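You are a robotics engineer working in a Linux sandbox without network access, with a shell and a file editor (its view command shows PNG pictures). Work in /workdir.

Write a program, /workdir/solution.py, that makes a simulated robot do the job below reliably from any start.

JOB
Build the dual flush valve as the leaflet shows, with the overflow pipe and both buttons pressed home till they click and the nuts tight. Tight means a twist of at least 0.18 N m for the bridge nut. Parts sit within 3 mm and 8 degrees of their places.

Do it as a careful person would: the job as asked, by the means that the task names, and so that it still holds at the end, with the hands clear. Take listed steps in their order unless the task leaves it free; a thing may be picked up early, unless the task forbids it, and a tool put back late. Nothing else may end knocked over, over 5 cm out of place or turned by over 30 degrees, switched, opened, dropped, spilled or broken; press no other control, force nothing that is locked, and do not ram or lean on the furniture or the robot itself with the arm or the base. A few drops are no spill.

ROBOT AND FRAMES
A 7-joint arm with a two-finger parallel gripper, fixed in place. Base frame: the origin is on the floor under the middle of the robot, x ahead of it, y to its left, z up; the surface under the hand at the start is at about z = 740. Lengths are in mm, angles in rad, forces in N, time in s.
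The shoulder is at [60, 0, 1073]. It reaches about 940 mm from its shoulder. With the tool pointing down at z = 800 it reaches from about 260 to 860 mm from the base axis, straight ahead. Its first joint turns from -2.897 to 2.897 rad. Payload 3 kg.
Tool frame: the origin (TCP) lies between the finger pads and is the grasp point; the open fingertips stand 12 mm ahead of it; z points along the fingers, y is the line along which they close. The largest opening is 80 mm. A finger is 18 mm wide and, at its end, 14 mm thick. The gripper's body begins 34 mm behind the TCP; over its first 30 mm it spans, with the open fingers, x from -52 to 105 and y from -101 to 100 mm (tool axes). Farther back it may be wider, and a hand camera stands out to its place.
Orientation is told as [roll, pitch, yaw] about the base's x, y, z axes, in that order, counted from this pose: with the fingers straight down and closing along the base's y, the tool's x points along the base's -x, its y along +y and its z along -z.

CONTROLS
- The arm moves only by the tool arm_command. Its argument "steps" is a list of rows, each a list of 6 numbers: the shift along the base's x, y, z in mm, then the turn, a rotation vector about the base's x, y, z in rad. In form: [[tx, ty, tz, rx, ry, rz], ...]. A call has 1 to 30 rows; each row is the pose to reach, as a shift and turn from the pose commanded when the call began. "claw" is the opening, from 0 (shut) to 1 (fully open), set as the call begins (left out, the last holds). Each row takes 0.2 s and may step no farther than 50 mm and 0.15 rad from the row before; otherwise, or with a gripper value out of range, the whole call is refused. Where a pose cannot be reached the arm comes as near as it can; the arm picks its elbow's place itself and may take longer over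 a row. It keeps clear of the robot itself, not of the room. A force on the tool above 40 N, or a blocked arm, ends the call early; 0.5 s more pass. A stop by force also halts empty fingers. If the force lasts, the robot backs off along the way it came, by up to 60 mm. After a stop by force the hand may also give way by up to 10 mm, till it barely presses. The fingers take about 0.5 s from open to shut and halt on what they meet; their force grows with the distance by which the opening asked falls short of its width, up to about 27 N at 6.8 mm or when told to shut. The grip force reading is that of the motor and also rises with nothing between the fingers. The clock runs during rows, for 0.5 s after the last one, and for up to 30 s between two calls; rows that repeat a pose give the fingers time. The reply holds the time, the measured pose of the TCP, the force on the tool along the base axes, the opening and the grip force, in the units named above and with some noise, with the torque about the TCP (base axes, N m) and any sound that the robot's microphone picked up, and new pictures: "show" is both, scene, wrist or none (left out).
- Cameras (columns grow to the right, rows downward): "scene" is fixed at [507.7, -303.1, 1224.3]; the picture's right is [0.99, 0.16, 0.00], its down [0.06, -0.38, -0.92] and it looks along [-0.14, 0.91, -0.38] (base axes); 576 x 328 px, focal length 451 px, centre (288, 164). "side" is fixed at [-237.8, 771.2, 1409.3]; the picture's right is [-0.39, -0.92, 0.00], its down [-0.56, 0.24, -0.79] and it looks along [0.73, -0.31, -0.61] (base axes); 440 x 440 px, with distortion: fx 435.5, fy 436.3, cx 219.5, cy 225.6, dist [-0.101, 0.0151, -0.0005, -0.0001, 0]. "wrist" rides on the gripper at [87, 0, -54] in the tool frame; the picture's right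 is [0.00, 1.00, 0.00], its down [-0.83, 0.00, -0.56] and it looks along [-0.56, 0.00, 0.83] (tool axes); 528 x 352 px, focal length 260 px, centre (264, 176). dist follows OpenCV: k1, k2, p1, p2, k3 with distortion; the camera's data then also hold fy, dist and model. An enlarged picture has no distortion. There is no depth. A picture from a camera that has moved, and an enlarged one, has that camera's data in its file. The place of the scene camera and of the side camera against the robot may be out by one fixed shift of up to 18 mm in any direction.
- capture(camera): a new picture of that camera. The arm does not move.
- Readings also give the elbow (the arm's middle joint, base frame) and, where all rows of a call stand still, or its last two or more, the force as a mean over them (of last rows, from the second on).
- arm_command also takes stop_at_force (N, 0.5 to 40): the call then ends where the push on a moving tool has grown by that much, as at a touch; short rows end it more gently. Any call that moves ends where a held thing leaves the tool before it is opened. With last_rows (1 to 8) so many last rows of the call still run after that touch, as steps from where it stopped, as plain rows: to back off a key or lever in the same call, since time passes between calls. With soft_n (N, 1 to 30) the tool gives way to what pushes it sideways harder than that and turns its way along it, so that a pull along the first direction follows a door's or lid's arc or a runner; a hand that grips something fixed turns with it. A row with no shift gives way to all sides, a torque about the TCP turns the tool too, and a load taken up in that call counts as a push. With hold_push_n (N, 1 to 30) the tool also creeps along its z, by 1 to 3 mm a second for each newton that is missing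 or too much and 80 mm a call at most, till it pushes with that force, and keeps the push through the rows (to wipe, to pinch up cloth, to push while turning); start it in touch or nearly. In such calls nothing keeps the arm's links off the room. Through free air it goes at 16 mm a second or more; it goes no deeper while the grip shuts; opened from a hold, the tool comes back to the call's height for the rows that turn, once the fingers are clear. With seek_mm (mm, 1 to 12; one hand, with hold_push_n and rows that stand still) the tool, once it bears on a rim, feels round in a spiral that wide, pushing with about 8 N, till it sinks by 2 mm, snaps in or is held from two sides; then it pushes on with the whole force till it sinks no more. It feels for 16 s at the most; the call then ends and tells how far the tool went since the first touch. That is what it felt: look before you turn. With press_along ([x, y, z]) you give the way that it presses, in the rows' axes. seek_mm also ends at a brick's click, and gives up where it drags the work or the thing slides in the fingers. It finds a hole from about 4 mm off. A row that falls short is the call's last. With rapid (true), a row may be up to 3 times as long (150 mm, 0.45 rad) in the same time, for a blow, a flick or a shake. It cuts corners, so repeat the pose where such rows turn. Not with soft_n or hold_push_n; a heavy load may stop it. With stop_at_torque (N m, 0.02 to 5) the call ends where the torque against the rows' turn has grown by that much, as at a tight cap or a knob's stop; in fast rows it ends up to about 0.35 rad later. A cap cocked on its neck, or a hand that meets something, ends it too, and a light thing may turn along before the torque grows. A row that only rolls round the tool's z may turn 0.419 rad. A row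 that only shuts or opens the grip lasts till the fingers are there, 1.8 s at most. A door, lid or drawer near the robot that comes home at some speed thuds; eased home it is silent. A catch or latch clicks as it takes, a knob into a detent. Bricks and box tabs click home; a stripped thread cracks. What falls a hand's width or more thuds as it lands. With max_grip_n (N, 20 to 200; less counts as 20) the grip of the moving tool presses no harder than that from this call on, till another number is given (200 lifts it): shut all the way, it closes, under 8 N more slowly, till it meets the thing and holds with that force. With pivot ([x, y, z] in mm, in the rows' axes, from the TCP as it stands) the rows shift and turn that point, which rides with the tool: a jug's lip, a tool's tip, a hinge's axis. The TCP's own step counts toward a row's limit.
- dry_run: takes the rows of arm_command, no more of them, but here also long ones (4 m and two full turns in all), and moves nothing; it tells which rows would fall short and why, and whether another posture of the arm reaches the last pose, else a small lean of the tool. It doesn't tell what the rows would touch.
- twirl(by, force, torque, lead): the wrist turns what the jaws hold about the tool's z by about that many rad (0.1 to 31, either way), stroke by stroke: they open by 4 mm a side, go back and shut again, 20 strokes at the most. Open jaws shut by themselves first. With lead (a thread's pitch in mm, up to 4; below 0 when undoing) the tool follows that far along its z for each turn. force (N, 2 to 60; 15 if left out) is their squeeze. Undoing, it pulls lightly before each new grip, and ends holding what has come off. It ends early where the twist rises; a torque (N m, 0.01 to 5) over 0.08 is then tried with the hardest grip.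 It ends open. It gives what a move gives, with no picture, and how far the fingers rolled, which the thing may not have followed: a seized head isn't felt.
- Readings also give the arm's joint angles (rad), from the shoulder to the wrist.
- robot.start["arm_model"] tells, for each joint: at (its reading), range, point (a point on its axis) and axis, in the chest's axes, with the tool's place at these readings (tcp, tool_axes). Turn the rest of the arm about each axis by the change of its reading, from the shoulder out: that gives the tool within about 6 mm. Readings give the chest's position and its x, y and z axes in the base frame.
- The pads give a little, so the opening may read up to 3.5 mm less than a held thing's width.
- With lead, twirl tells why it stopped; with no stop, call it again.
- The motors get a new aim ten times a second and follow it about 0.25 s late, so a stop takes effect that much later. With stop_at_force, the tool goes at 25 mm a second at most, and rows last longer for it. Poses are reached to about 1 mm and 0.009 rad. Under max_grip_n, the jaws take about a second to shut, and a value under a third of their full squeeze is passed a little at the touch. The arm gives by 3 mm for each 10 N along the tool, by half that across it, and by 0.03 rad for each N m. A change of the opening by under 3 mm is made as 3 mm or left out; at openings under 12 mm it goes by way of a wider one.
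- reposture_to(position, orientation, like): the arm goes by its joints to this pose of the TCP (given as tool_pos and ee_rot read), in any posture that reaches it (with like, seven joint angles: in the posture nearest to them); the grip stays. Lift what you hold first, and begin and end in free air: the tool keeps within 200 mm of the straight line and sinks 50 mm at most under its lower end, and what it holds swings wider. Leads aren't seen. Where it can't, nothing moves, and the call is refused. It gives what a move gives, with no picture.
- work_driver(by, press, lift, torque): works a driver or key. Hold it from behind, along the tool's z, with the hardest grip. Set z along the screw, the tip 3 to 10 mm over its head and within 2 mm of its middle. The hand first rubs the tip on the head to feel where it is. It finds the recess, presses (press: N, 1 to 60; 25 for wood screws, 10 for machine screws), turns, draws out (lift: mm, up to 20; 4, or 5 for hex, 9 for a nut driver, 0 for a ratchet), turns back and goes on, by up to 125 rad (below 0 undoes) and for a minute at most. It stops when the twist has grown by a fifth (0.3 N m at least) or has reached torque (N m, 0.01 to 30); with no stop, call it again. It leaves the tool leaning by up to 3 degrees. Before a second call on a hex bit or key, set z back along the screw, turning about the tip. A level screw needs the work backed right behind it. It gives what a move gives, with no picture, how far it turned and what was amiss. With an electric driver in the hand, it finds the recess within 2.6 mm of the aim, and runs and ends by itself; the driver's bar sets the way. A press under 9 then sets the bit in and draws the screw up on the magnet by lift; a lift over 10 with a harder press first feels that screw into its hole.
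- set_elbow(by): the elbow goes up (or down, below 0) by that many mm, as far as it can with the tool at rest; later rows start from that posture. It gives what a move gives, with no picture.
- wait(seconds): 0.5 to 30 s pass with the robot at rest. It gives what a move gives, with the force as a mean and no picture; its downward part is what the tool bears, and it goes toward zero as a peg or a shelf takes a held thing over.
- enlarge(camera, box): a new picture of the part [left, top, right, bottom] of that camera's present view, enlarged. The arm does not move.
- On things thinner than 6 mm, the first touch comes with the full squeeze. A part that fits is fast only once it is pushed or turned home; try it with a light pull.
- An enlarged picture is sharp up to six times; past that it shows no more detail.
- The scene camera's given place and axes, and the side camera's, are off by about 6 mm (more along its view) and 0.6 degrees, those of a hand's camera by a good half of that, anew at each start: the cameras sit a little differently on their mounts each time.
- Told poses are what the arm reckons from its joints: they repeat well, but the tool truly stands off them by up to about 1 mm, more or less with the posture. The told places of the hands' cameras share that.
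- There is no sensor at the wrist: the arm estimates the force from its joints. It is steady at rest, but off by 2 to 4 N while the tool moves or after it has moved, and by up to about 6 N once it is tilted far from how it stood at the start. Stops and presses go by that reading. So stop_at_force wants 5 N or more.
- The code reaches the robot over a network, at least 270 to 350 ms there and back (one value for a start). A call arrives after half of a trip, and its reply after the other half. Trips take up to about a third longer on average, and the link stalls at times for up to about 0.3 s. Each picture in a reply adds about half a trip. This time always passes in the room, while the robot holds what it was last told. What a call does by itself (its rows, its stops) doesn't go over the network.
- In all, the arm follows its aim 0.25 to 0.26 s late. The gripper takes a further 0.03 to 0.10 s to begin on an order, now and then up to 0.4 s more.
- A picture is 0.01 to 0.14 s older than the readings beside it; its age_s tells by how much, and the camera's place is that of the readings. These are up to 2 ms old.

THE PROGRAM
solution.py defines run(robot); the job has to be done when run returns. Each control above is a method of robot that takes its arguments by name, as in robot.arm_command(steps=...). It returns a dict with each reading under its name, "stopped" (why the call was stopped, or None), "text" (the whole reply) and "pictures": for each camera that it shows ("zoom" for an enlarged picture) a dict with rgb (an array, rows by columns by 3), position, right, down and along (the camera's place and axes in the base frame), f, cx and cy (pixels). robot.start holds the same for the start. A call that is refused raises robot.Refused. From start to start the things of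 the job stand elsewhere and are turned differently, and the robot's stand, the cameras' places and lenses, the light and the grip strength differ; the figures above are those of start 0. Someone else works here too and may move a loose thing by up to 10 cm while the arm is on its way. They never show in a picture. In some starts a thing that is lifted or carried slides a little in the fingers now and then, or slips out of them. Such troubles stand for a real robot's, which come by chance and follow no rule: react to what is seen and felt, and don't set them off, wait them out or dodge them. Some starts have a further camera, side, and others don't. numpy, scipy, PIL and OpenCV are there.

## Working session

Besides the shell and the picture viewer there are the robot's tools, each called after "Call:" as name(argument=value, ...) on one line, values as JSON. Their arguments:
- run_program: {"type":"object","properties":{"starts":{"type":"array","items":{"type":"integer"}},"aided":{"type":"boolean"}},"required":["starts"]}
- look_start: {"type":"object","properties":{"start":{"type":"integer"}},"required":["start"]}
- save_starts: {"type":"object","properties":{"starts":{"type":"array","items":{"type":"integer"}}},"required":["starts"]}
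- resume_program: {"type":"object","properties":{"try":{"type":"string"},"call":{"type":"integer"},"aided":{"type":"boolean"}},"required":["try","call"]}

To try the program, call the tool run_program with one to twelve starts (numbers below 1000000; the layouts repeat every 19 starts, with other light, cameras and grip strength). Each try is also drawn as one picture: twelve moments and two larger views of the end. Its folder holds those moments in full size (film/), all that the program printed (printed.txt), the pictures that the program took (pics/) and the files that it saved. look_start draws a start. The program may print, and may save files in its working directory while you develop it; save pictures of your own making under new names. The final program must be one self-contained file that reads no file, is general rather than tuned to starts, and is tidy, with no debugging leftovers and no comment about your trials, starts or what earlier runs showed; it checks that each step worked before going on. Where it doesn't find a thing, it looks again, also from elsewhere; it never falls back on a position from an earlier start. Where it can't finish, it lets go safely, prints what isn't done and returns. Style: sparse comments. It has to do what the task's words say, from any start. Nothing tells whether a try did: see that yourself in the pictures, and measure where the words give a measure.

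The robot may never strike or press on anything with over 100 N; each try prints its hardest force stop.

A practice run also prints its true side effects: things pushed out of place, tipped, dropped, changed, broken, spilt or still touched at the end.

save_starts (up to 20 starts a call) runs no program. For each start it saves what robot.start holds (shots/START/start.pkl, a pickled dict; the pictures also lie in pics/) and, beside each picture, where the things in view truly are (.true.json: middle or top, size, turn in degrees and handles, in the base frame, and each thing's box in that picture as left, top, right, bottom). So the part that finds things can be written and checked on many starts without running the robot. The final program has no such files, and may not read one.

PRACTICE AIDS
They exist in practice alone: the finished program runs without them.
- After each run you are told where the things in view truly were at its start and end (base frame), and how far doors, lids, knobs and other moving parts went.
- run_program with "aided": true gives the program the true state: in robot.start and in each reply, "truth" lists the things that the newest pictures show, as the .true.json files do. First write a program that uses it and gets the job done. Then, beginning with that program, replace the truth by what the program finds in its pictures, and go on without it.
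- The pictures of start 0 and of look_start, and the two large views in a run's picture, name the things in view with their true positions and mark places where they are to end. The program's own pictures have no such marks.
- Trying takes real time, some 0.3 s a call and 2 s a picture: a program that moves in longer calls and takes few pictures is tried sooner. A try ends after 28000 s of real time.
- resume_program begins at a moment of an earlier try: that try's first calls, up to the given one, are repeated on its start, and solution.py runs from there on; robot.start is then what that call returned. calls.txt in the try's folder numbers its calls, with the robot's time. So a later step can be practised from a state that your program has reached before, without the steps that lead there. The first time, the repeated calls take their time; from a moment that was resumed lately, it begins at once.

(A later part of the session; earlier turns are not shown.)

Call:
run_program(starts=[237,239,240,243,247,248,249,252,253])

```text
start 237: the program ran to its end; ended at 1731 s after 864 calls; force stops 0; side effects: none; picture: runs/046_start237/film.png
truly, at the start (base frame, mm): flush seal middle [437.0, 663.0, 761.0], turned -45.0 degrees; lift tube middle [409.0, 764.0, 789.0], turned -7.0 degrees; ballast ring middle [366.0, 561.0, 754.0], turned 70.0 degrees; large float middle [287.0, 639.0, 762.0], turned -144.0 degrees; small float middle [161.0, 615.0, 758.0], turned -64.0 degrees; valve bridge middle [543.0, 303.0, 755.0], turned -45.0 degrees; green push rod middle [643.0, 497.0, 777.0], turned -11.0 degrees; blue push rod middle [387.0, 477.0, 777.0], turned 139.0 degrees; overflow pipe middle [296.0, 713.0, 801.0], turned -45.0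 degrees; bridge nut middle [505.0, 267.0, 752.0], turned -56.0 degrees; small flush button middle [337.0, 496.0, 756.0], turned 125.0 degrees; bridge nut middle [646.0, 305.0, 756.0], turned 71.0 degrees; large flush button middle [581.0, 356.0, 756.0], turned -112.0 degrees; apricot towel middle [782.0, 166.0, 759.0], its own corners [[657.0, 168.0, 747.0], [790.0, 42.0, 747.0], [906.0, 176.0, 792.0], [789.0, 303.0, 747.0]], 30% lying open; towel basket middle [787.0, 172.0, 757.0], turned -45.0 degrees
truly, at the end (base frame, mm): flush seal middle [514.0, 543.0, 781.0], turned -29.0 degrees; lift tube middle [515.0, 542.0, 824.0], turned 82.0 degrees; ballast ring middle [515.0, 542.0, 794.0], turned 107.0 degrees; large float middle [515.0, 542.0, 813.0], turned -135.0 degrees; small float middle [515.0, 542.0, 836.0], turned 141.0 degrees; valve bridge middle [514.0, 543.0, 890.0], turned -45.0 degrees; green push rod middle [502.0, 555.0, 898.0], turned -58.0 degrees; blue push rod middle [526.0, 531.0, 898.0], turned 145.0 degrees; overflow pipe middle [551.0, 580.0, 818.0], turned -96.0 degrees; bridge nut middle [554.0, 503.0, 903.0], turned 33.0 degrees; small flush button middle [502.0, 555.0, 925.0], turned 131.0 degrees; bridge nut middle [475.0, 582.0, 903.0], turned 97.0 degrees; large flush button middle [526.0, 531.0, 925.0], turned -94.0 degrees; flush valve stand middle [523.0, 551.0, 831.0], turned -45.0 degrees; flush valve board middle [476.0, 504.0, 758.0], turned -45.0 degrees; flush valve leaflet middle [745.0, 668.0, 873.0], turned -35.0 degrees
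Setback: the ballast ring didn't come along.
The valve is built.

start 239: the program ran to its end; ended at 1701 s after 828 calls; force stops 0; side effects: none; picture: runs/046_start239/film.png
truly, at the start (base frame, mm): flush seal middle [402.0, 699.0, 761.0], turned -45.0 degrees; lift tube middle [269.0, 664.0, 789.0], turned -44.0 degrees; ballast ring middle [341.0, 614.0, 754.0], turned -50.0 degrees; large float middle [343.0, 514.0, 762.0], turned -175.0 degrees; small float middle [168.0, 605.0, 757.0], turned 14.0 degrees; valve bridge middle [467.0, 377.0, 755.0], turned 133.0 degrees; green push rod middle [612.0, 315.0, 777.0], turned -141.0 degrees; blue push rod middle [512.0, 412.0, 777.0], turned 11.0 degrees; overflow pipe middle [260.0, 748.0, 801.0], turned -45.0 degrees; bridge nut middle [464.0, 725.0, 752.0], turned -75.0 degrees; small flush button middle [623.0, 377.0, 756.0], turned -15.0 degrees; bridge nut middle [633.0, 542.0, 756.0], turned 48.0 degrees; large flush button middle [711.0, 442.0, 756.0], turned -45.0 degrees
truly, at the end (base frame, mm): flush seal middle [479.0, 579.0, 781.0], turned -148.0 degrees; lift tube middle [479.0, 579.0, 824.0], turned -54.0 degrees; ballast ring middle [479.0, 579.0, 794.0], turned -78.0 degrees; large float middle [479.0, 578.0, 813.0], turned -169.0 degrees; small float middle [479.0, 579.0, 836.0], turned -113.0 degrees; valve bridge middle [480.0, 578.0, 890.0], turned 135.0 degrees; green push rod middle [468.0, 590.0, 898.0], turned -104.0 degrees; blue push rod middle [493.0, 566.0, 898.0], turned 32.0 degrees; overflow pipe middle [516.0, 615.0, 818.0], turned -100.0 degrees; bridge nut middle [519.0, 539.0, 903.0], turned -163.0 degrees; small flush button middle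 [468.0, 590.0, 925.0], turned -9.0 degrees; bridge nut middle [440.0, 618.0, 903.0], turned 78.0 degrees; large flush button middle [493.0, 566.0, 925.0], turned 58.0 degrees; flush valve stand middle [488.0, 587.0, 831.0], turned -45.0 degrees; flush valve board middle [441.0, 540.0, 758.0], turned -45.0 degrees; flush valve leaflet middle [629.0, 786.0, 873.0], turned -43.0 degrees
The valve is built.

start 240: the program ran to its end; ended at 1646 s after 821 calls; force stops 0; side effects: none; picture: runs/046_start240/film.png
truly, at the start (base frame, mm): flush seal middle [366.0, 663.0, 761.0], turned -45.0 degrees; lift tube middle [296.0, 697.0, 789.0], turned 52.0 degrees; ballast ring middle [89.0, 614.0, 753.0], turned 105.0 degrees; large float middle [202.0, 602.0, 762.0], turned -56.0 degrees; small float middle [240.0, 474.0, 759.0], turned -152.0 degrees; valve bridge middle [472.0, 303.0, 755.0], turned -45.0 degrees; green push rod middle [655.0, 464.0, 768.0], turned -36.0 degrees; blue push rod middle [346.0, 612.0, 777.0], turned 70.0 degrees; overflow pipe middle [225.0, 713.0, 801.0], turned -45.0 degrees; bridge nut middle [391.0, 309.0, 752.0], turned -42.0 degrees; small flush button middle [564.0, 375.0, 756.0], turned 130.0 degrees; bridge nut middle [342.0, 490.0, 756.0], turned 45.0 degrees; large flush button middle [407.0, 433.0, 756.0], turned -5.0 degrees; flush valve board middle [405.0, 504.0, 758.0], turned -45.0 degrees; flush valve stand middle [453.0, 552.0, 831.0], turned -45.0 degrees
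truly, at the end (base frame, mm): flush seal middle [444.0, 544.0, 781.0], turned -44.0 degrees; lift tube middle [444.0, 543.0, 824.0], turned 29.0 degrees; ballast ring middle [444.0, 542.0, 794.0], turned -45.0 degrees; large float middle [444.0, 543.0, 813.0], turned -67.0 degrees; small float middle [444.0, 543.0, 836.0], turned -139.0 degrees; valve bridge middle [444.0, 544.0, 890.0], turned -45.0 degrees; green push rod middle [433.0, 556.0, 898.0], turned -12.0 degrees; blue push rod middle [456.0, 532.0, 898.0], turned 64.0 degrees; overflow pipe middle [481.0, 580.0, 818.0], turned -107.0 degrees; bridge nut middle [484.0, 503.0, 903.0], turned 61.0 degrees; small flush button middle [433.0, 556.0, 925.0], turned 136.0 degrees; bridge nut middle [404.0, 582.0, 903.0], turned 100.0 degrees; large flush button middle [456.0, 532.0, 925.0], turned 12.0 degrees; flush valve stand middle [452.0, 551.0, 831.0], turned -45.0 degrees; flush valve board middle [405.0, 504.0, 758.0], turned -45.0 degrees; flush valve leaflet middle [622.0, 742.0, 873.0], turned -33.0 degrees
The valve is built.

start 243: the program ran to its end; ended at 2321 s after 1213 calls; force stops 0; side effects: none; picture: runs/046_start243/film.png
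truly, at the start (base frame, mm): flush seal middle [402.0, 628.0, 761.0], turned -45.0 degrees; lift tube middle [337.0, 663.0, 789.0], turned 102.0 degrees; ballast ring middle [320.0, 455.0, 754.0], turned -122.0 degrees; large float middle [242.0, 600.0, 762.0], turned -169.0 degrees; small float middle [330.0, 535.0, 759.0], turned -57.0 degrees; valve bridge middle [508.0, 267.0, 755.0], turned -45.0 degrees; green push rod middle [659.0, 431.0, 777.0], turned -18.0 degrees; blue push rod middle [476.0, 381.0, 777.0], turned -71.0 degrees; overflow pipe middle [260.0, 677.0, 801.0], turned -45.0 degrees; bridge nut middle [392.0, 310.0, 753.0], turned 129.0 degrees; small flush button middle [694.0, 284.0, 756.0], turned -58.0 degrees; bridge nut middle [578.0, 445.0, 756.0], turned 9.0 degrees; large flush button middle [390.0, 444.0, 756.0], turned -65.0 degrees
truly, at the end (base frame, mm): flush seal middle [480.0, 506.0, 781.0], turned -92.0 degrees; lift tube middle [479.0, 506.0, 824.0], turned 155.0 degrees; ballast ring middle [479.0, 506.0, 794.0], turned -113.0 degrees; large float middle [479.0, 506.0, 813.0], turned -162.0 degrees; small float middle [479.0, 505.0, 836.0], turned -26.0 degrees; valve bridge middle [479.0, 506.0, 890.0], turned -45.0 degrees; green push rod middle [466.0, 519.0, 898.0], turned 31.0 degrees; blue push rod middle [491.0, 495.0, 898.0], turned -52.0 degrees; overflow pipe middle [515.0, 544.0, 818.0], turned -105.0 degrees; bridge nut middle [519.0, 467.0, 903.0], turned 118.0 degrees; small flush button middle [466.0, 519.0, 925.0], turned 81.0 degrees; bridge nut middle [439.0, 545.0, 903.0], turned 176.0 degrees; large flush button middle [491.0, 495.0, 925.0], turned -34.0 degrees; flush valve stand middle [487.0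, 515.0, 831.0], turned -44.0 degrees; flush valve board middle [441.0, 469.0, 758.0], turned -45.0 degrees; flush valve leaflet middle [647.0, 727.0, 873.0], turned -39.0 degrees
Setback: the arm stopped on its way (stopped in row 5: the held thing left the tool).
Setback: the lift tube isn't on the stand.
Setback: the lift tube isn't in the fingers as it was.
Setback: the ballast ring isn't in the fingers as it was.
Setback: the overflow pipe doesn't go on.
The valve is built.

start 247: the program ran to its end; ended at 1746 s after 834 calls; force stops 0; side effects: none; picture: runs/046_start247/film.png
truly, at the start (base frame, mm): flush seal middle [402.0, 699.0, 761.0], turned -45.0 degrees; lift tube middle [356.0, 759.0, 789.0], turned -45.0 degrees; ballast ring middle [289.0, 626.0, 754.0], turned 140.0 degrees; large float middle [202.0, 603.0, 762.0], turned -135.0 degrees; small float middle [302.0, 712.0, 759.0], turned 77.0 degrees; valve bridge middle [494.0, 330.0, 755.0], turned -77.0 degrees; green push rod middle [633.0, 421.0, 777.0], turned -177.0 degrees; blue push rod middle [739.0, 500.0, 748.0], turned 65.0 degrees; overflow pipe middle [260.0, 748.0, 801.0], turned -45.0 degrees; bridge nut middle [569.0, 505.0, 756.0], turned -126.0 degrees; small flush button middle [353.0, 576.0, 756.0], turned -78.0 degrees; bridge nut middle [646.0, 338.0, 756.0], turned 24.0 degrees; large flush button middle [486.0, 454.0, 756.0], turned -136.0 degrees; flush valve board middle [441.0, 540.0, 758.0], turned -45.0 degrees; flush valve stand middle [488.0, 587.0, 831.0], turned -45.0 degrees
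truly, at the end (base frame, mm): flush seal middle [480.0, 579.0, 781.0], turned 34.0 degrees; lift tube middle [479.0, 578.0, 824.0], turned 11.0 degrees; ballast ring middle [479.0, 578.0, 794.0], turned 138.0 degrees; large float middle [479.0, 578.0, 813.0], turned -147.0 degrees; small float middle [479.0, 579.0, 836.0], turned -109.0 degrees; valve bridge middle [479.0, 579.0, 890.0], turned -45.0 degrees; green push rod middle [468.0, 591.0, 898.0], turned -152.0 degrees; blue push rod middle [491.0, 566.0, 898.0], turned 167.0 degrees; overflow pipe middle [516.0, 615.0, 818.0], turned -96.0 degrees; bridge nut middle [519.0, 539.0, 903.0], turned -140.0 degrees; small flush button middle [468.0, 591.0, 925.0], turned -42.0 degrees; bridge nut middle [440.0, 618.0, 903.0], turned 66.0 degrees; large flush button middle [491.0, 566.0, 925.0], turned -119.0 degrees; flush valve stand middle [488.0, 587.0, 831.0], turned -45.0 degrees; flush valve board middle [441.0, 540.0, 758.0], turned -45.0 degrees; flush valve leaflet middle [690.0, 734.0, 873.0], turned -50.0 degrees
The valve is built.

start 248: the program ran to its end; ended at 1929 s after 917 calls; force stops 0; side effects: none; picture: runs/046_start248/film.png
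truly, at the start (base frame, mm): flush seal middle [190.0, 699.0, 761.0], turned -45.0 degrees; lift tube middle [201.0, 848.0, 756.0], turned 130.0 degrees; ballast ring middle [104.0, 650.0, 754.0], turned -76.0 degrees; large float middle [120.0, 479.0, 762.0], turned 74.0 degrees; small float middle [-9.0, 568.0, 757.0], turned -157.0 degrees; valve bridge middle [281.0, 322.0, 755.0], turned 126.0 degrees; green push rod middle [478.0, 363.0, 777.0], turned 139.0 degrees; blue push rod middle [209.0, 764.0, 768.0], turned -52.0 degrees; overflow pipe middle [48.0, 748.0, 801.0], turned -45.0 degrees; bridge nut middle [275.0, 452.0, 756.0], turned 158.0 degrees; small flush button middle [436.0, 551.0, 751.0], turned -35.0 degrees; bridge nut middle [61.0, 519.0, 756.0], turned -120.0 degrees; large flush button middle [514.0, 412.0, 756.0], turned -131.0 degrees; apricot towel middle [535.0, 201.0, 759.0], its own corners [[410.0, 204.0, 747.0], [543.0, 77.0, 747.0], [659.0, 211.0, 792.0], [542.0, 338.0, 747.0]], 30% lying open; towel basket middle [540.0, 207.0, 757.0], turned -45.0 degrees
truly, at the end (base frame, mm): flush seal middle [267.0, 579.0, 781.0], turned -44.0 degrees; lift tube middle [267.0, 578.0, 824.0], turned -43.0 degrees; ballast ring middle [267.0, 578.0, 794.0], turned -96.0 degrees; large float middle [266.0, 578.0, 813.0], turned 56.0 degrees; small float middle [267.0, 578.0, 836.0], turned 79.0 degrees; valve bridge middle [268.0, 579.0, 890.0], turned 135.0 degrees; green push rod middle [256.0, 591.0, 898.0], turned -118.0 degrees; blue push rod middle [280.0, 567.0, 898.0], turned -40.0 degrees; overflow pipe middle [304.0, 615.0, 818.0], turned -102.0 degrees; bridge nut middle [228.0, 618.0, 903.0], turned -158.0 degrees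; small flush button middle [256.0, 591.0, 925.0], turned -12.0 degrees; bridge nut middle [307.0, 539.0, 903.0], turned -99.0 degrees; large flush button middle [280.0, 567.0, 925.0], turned -95.0 degrees; flush valve stand middle [276.0, 587.0, 831.0], turned -45.0 degrees; flush valve board middle [229.0, 540.0, 758.0], turned -45.0 degrees; flush valve leaflet middle [489.0, 744.0, 873.0], turned -34.0 degrees
The valve is built.

start 249: the program ran to its end; ended at 1902 s after 931 calls; force stops 0; side effects: none; picture: runs/046_start249/film.png
truly, at the start (base frame, mm): flush seal middle [437.0, 663.0, 761.0], turned -45.0 degrees; lift tube middle [395.0, 751.0, 789.0], turned -110.0 degrees; ballast ring middle [570.0, 378.0, 754.0], turned 96.0 degrees; large float middle [234.0, 614.0, 762.0], turned 106.0 degrees; small float middle [359.0, 621.0, 759.0], turned -45.0 degrees; valve bridge middle [460.0, 342.0, 755.0], turned -51.0 degrees; green push rod middle [636.0, 332.0, 777.0], turned -17.0 degrees; blue push rod middle [474.0, 449.0, 777.0], turned 153.0 degrees; overflow pipe middle [296.0, 713.0, 801.0], turned -45.0 degrees; bridge nut middle [369.0, 513.0, 756.0], turned -5.0 degrees; small flush button middle [631.0, 484.0, 756.0], turned 145.0 degrees; bridge nut middle [509.0, 251.0, 754.0], turned -50.0 degrees; large flush button middle [658.0, 528.0, 754.0], turned -28.0 degrees; flush valve board middle [476.0, 504.0, 758.0], turned -45.0 degrees; flush valve stand middle [523.0, 552.0, 831.0], turned -45.0 degrees
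truly, at the end (base frame, mm): flush seal middle [516.0, 543.0, 781.0], turned -34.0 degrees; lift tube middle [514.0, 543.0, 824.0], turned -71.0 degrees; ballast ring middle [515.0, 543.0, 794.0], turned 96.0 degrees; large float middle [515.0, 543.0, 813.0], turned 117.0 degrees; small float middle [515.0, 543.0, 836.0], turned -34.0 degrees; valve bridge middle [515.0, 543.0, 890.0], turned -46.0 degrees; green push rod middle [503.0, 556.0, 898.0], turned 19.0 degrees; blue push rod middle [527.0, 531.0, 898.0], turned 171.0 degrees; overflow pipe middle [552.0, 579.0, 818.0], turned -94.0 degrees; bridge nut middle [476.0, 583.0, 903.0], turned 37.0 degrees; small flush button middle [503.0, 556.0, 925.0], turned 104.0 degrees; bridge nut middle [554.0, 503.0, 903.0], turned 72.0 degrees; large flush button middle [527.0, 531.0, 925.0], turned 152.0 degrees; flush valve stand middle [523.0, 551.0, 831.0], turned -45.0 degrees; flush valve board middle [476.0, 504.0, 758.0], turned -45.0 degrees; flush valve leaflet middle [674.0, 742.0, 873.0], turned -51.0 degrees
Setback: the lift tube isn't where it was.
The valve is built.

start 252: the program ran to its end; ended at 1717 s after 813 calls; force stops 0; side effects: none; picture: runs/046_start252/film.png
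truly, at the start (base frame, mm): flush seal middle [472.0, 557.0, 761.0], turned -45.0 degrees; lift tube middle [396.0, 591.0, 789.0], turned -171.0 degrees; ballast ring middle [267.0, 480.0, 754.0], turned 148.0 degrees; large float middle [393.0, 321.0, 762.0], turned -104.0 degrees; small float middle [321.0, 382.0, 757.0], turned -88.0 degrees; valve bridge middle [578.0, 197.0, 755.0], turned -45.0 degrees; green push rod middle [542.0, 623.0, 748.0], turned 142.0 degrees; blue push rod middle [745.0, 216.0, 777.0], turned -168.0 degrees; overflow pipe middle [331.0, 607.0, 801.0], turned -45.0 degrees; bridge nut middle [585.0, 281.0, 756.0], turned -45.0 degrees; small flush button middle [448.0, 493.0, 756.0], turned 106.0 degrees; bridge nut middle [644.0, 330.0, 756.0], turned -120.0 degrees; large flush button middle [769.0, 265.0, 756.0], turned -126.0 degrees
truly, at the end (base frame, mm): flush seal middle [550.0, 437.0, 781.0], turned -81.0 degrees; lift tube middle [550.0, 437.0, 824.0], turned 162.0 degrees; ballast ring middle [550.0, 437.0, 794.0], turned 147.0 degrees; large float middle [550.0, 437.0, 813.0], turned -99.0 degrees; small float middle [551.0, 437.0, 836.0], turned 161.0 degrees; valve bridge middle [551.0, 437.0, 890.0], turned -45.0 degrees; green push rod middle [539.0, 449.0, 898.0], turned 132.0 degrees; blue push rod middle [563.0, 426.0, 898.0], turned -156.0 degrees; overflow pipe middle [587.0, 473.0, 818.0], turned -88.0 degrees; bridge nut middle [511.0, 477.0, 903.0], turned 27.0 degrees; small flush button middle [539.0, 449.0, 925.0], turned 68.0 degrees; bridge nut middle [589.0, 397.0, 903.0], turned 20.0 degrees; large flush button middle [563.0, 426.0, 925.0], turned -96.0 degrees; flush valve stand middle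 [559.0, 445.0, 831.0], turned -45.0 degrees; flush valve board middle [511.0, 398.0, 758.0], turned -45.0 degrees; flush valve leaflet middle [698.0, 655.0, 873.0], turned -58.0 degrees
The valve is built.

start 253: the program ran to its end; ended at 1646 s after 863 calls; force stops 0; side effects: none; picture: runs/046_start253/film.png
truly, at the start (base frame, mm): flush seal middle [402.0, 699.0, 761.0], turned -45.0 degrees; lift tube middle [367.0, 779.0, 789.0], turned -91.0 degrees; ballast ring middle [374.0, 544.0, 754.0], turned 113.0 degrees; large float middle [193.0, 602.0, 762.0], turned -166.0 degrees; small float middle [293.0, 666.0, 759.0], turned 30.0 degrees; valve bridge middle [453.0, 370.0, 755.0], turned 131.0 degrees; green push rod middle [504.0, 285.0, 777.0], turned 139.0 degrees; blue push rod middle [347.0, 436.0, 777.0], turned 49.0 degrees; overflow pipe middle [260.0, 748.0, 801.0], turned -45.0 degrees; bridge nut middle [711.0, 384.0, 756.0], turned -159.0 degrees; small flush button middle [605.0, 337.0, 756.0], turned 159.0 degrees; bridge nut middle [669.0, 419.0, 756.0], turned -116.0 degrees; large flush button middle [603.0, 457.0, 756.0], turned 50.0 degrees
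truly, at the end (base frame, mm): flush seal middle [479.0, 577.0, 781.0], turned -43.0 degrees; lift tube middle [478.0, 577.0, 824.0], turned -10.0 degrees; ballast ring middle [478.0, 577.0, 794.0], turned 154.0 degrees; large float middle [478.0, 578.0, 813.0], turned -177.0 degrees; small float middle [478.0, 578.0, 836.0], turned 43.0 degrees; valve bridge middle [478.0, 578.0, 890.0], turned -44.0 degrees; green push rod middle [466.0, 591.0, 898.0], turned 170.0 degrees; blue push rod middle [490.0, 567.0, 898.0], turned 55.0 degrees; overflow pipe middle [515.0, 615.0, 818.0], turned -99.0 degrees; bridge nut middle [518.0, 539.0, 903.0], turned -115.0 degrees; small flush button middle [466.0, 591.0, 925.0], turned -84.0 degrees; bridge nut middle [438.0, 617.0, 903.0], turned -74.0 degrees; large flush button middle [490.0, 567.0, 925.0], turned 75.0 degrees; flush valve stand middle [487.0, 586.0, 831.0], turned -44.0 degrees; flush valve board middle [441.0, 540.0, 758.0], turned -45.0 degrees; flush valve leaflet middle [643.0, 756.0, 873.0], turned -54.0 degrees
Setback: the small button isn't where it was.
The valve is built.
```

```bash
cd /workdir; cmp solution.py dev/lib.py && cmp solution.py runs/046_start243/solution.py && echo "final file = tested file"; grep -n "open(\|pickle\|truth\|sys\.\|/workdir" solution.py; awk 'length>120' solution.py | wc -l
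```

```text
final file = tested file
0
```

View /workdir/runs/046_start243/film.png

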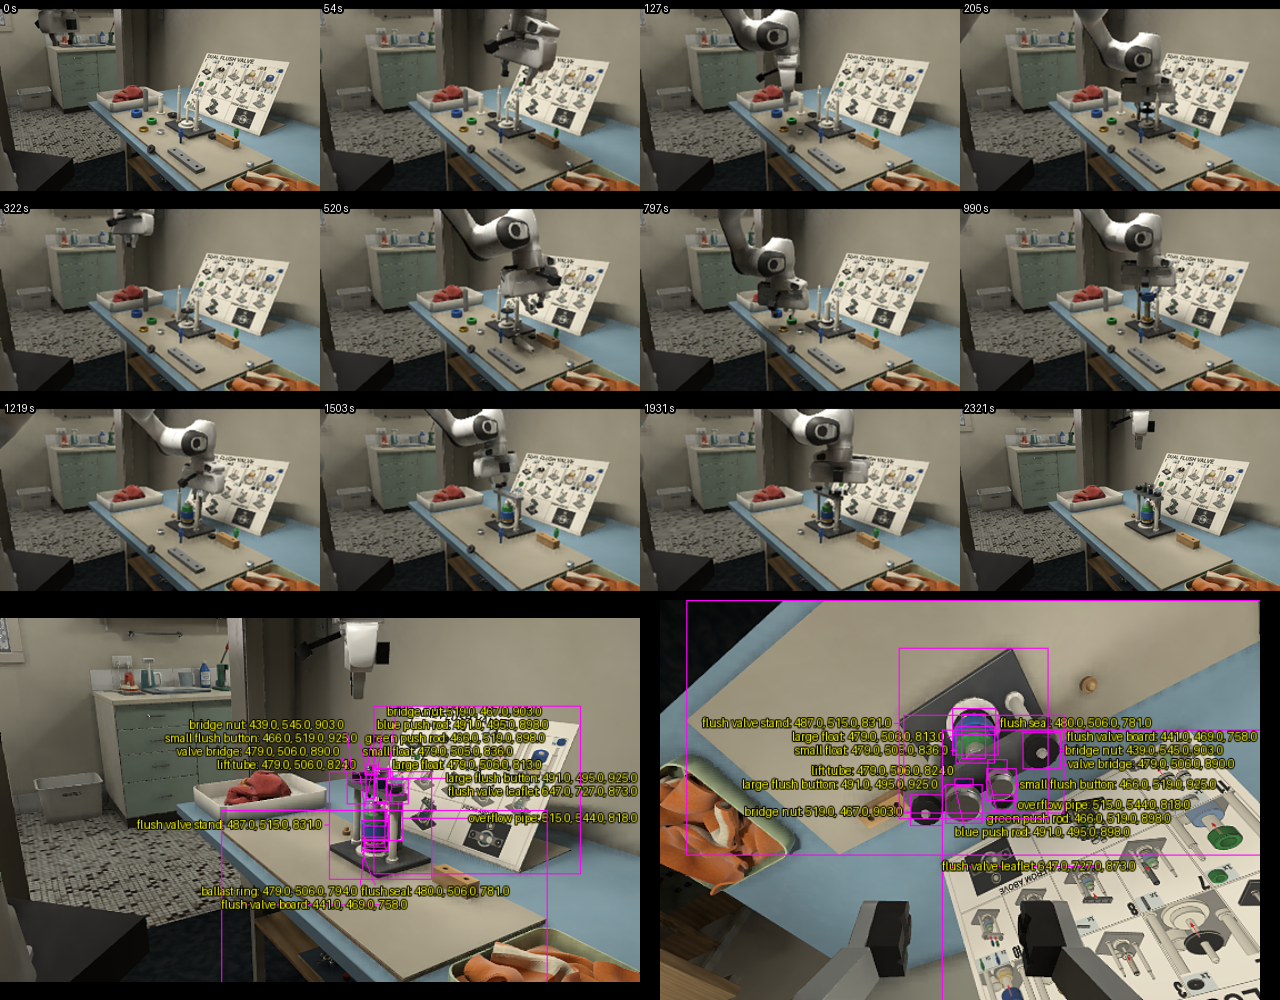

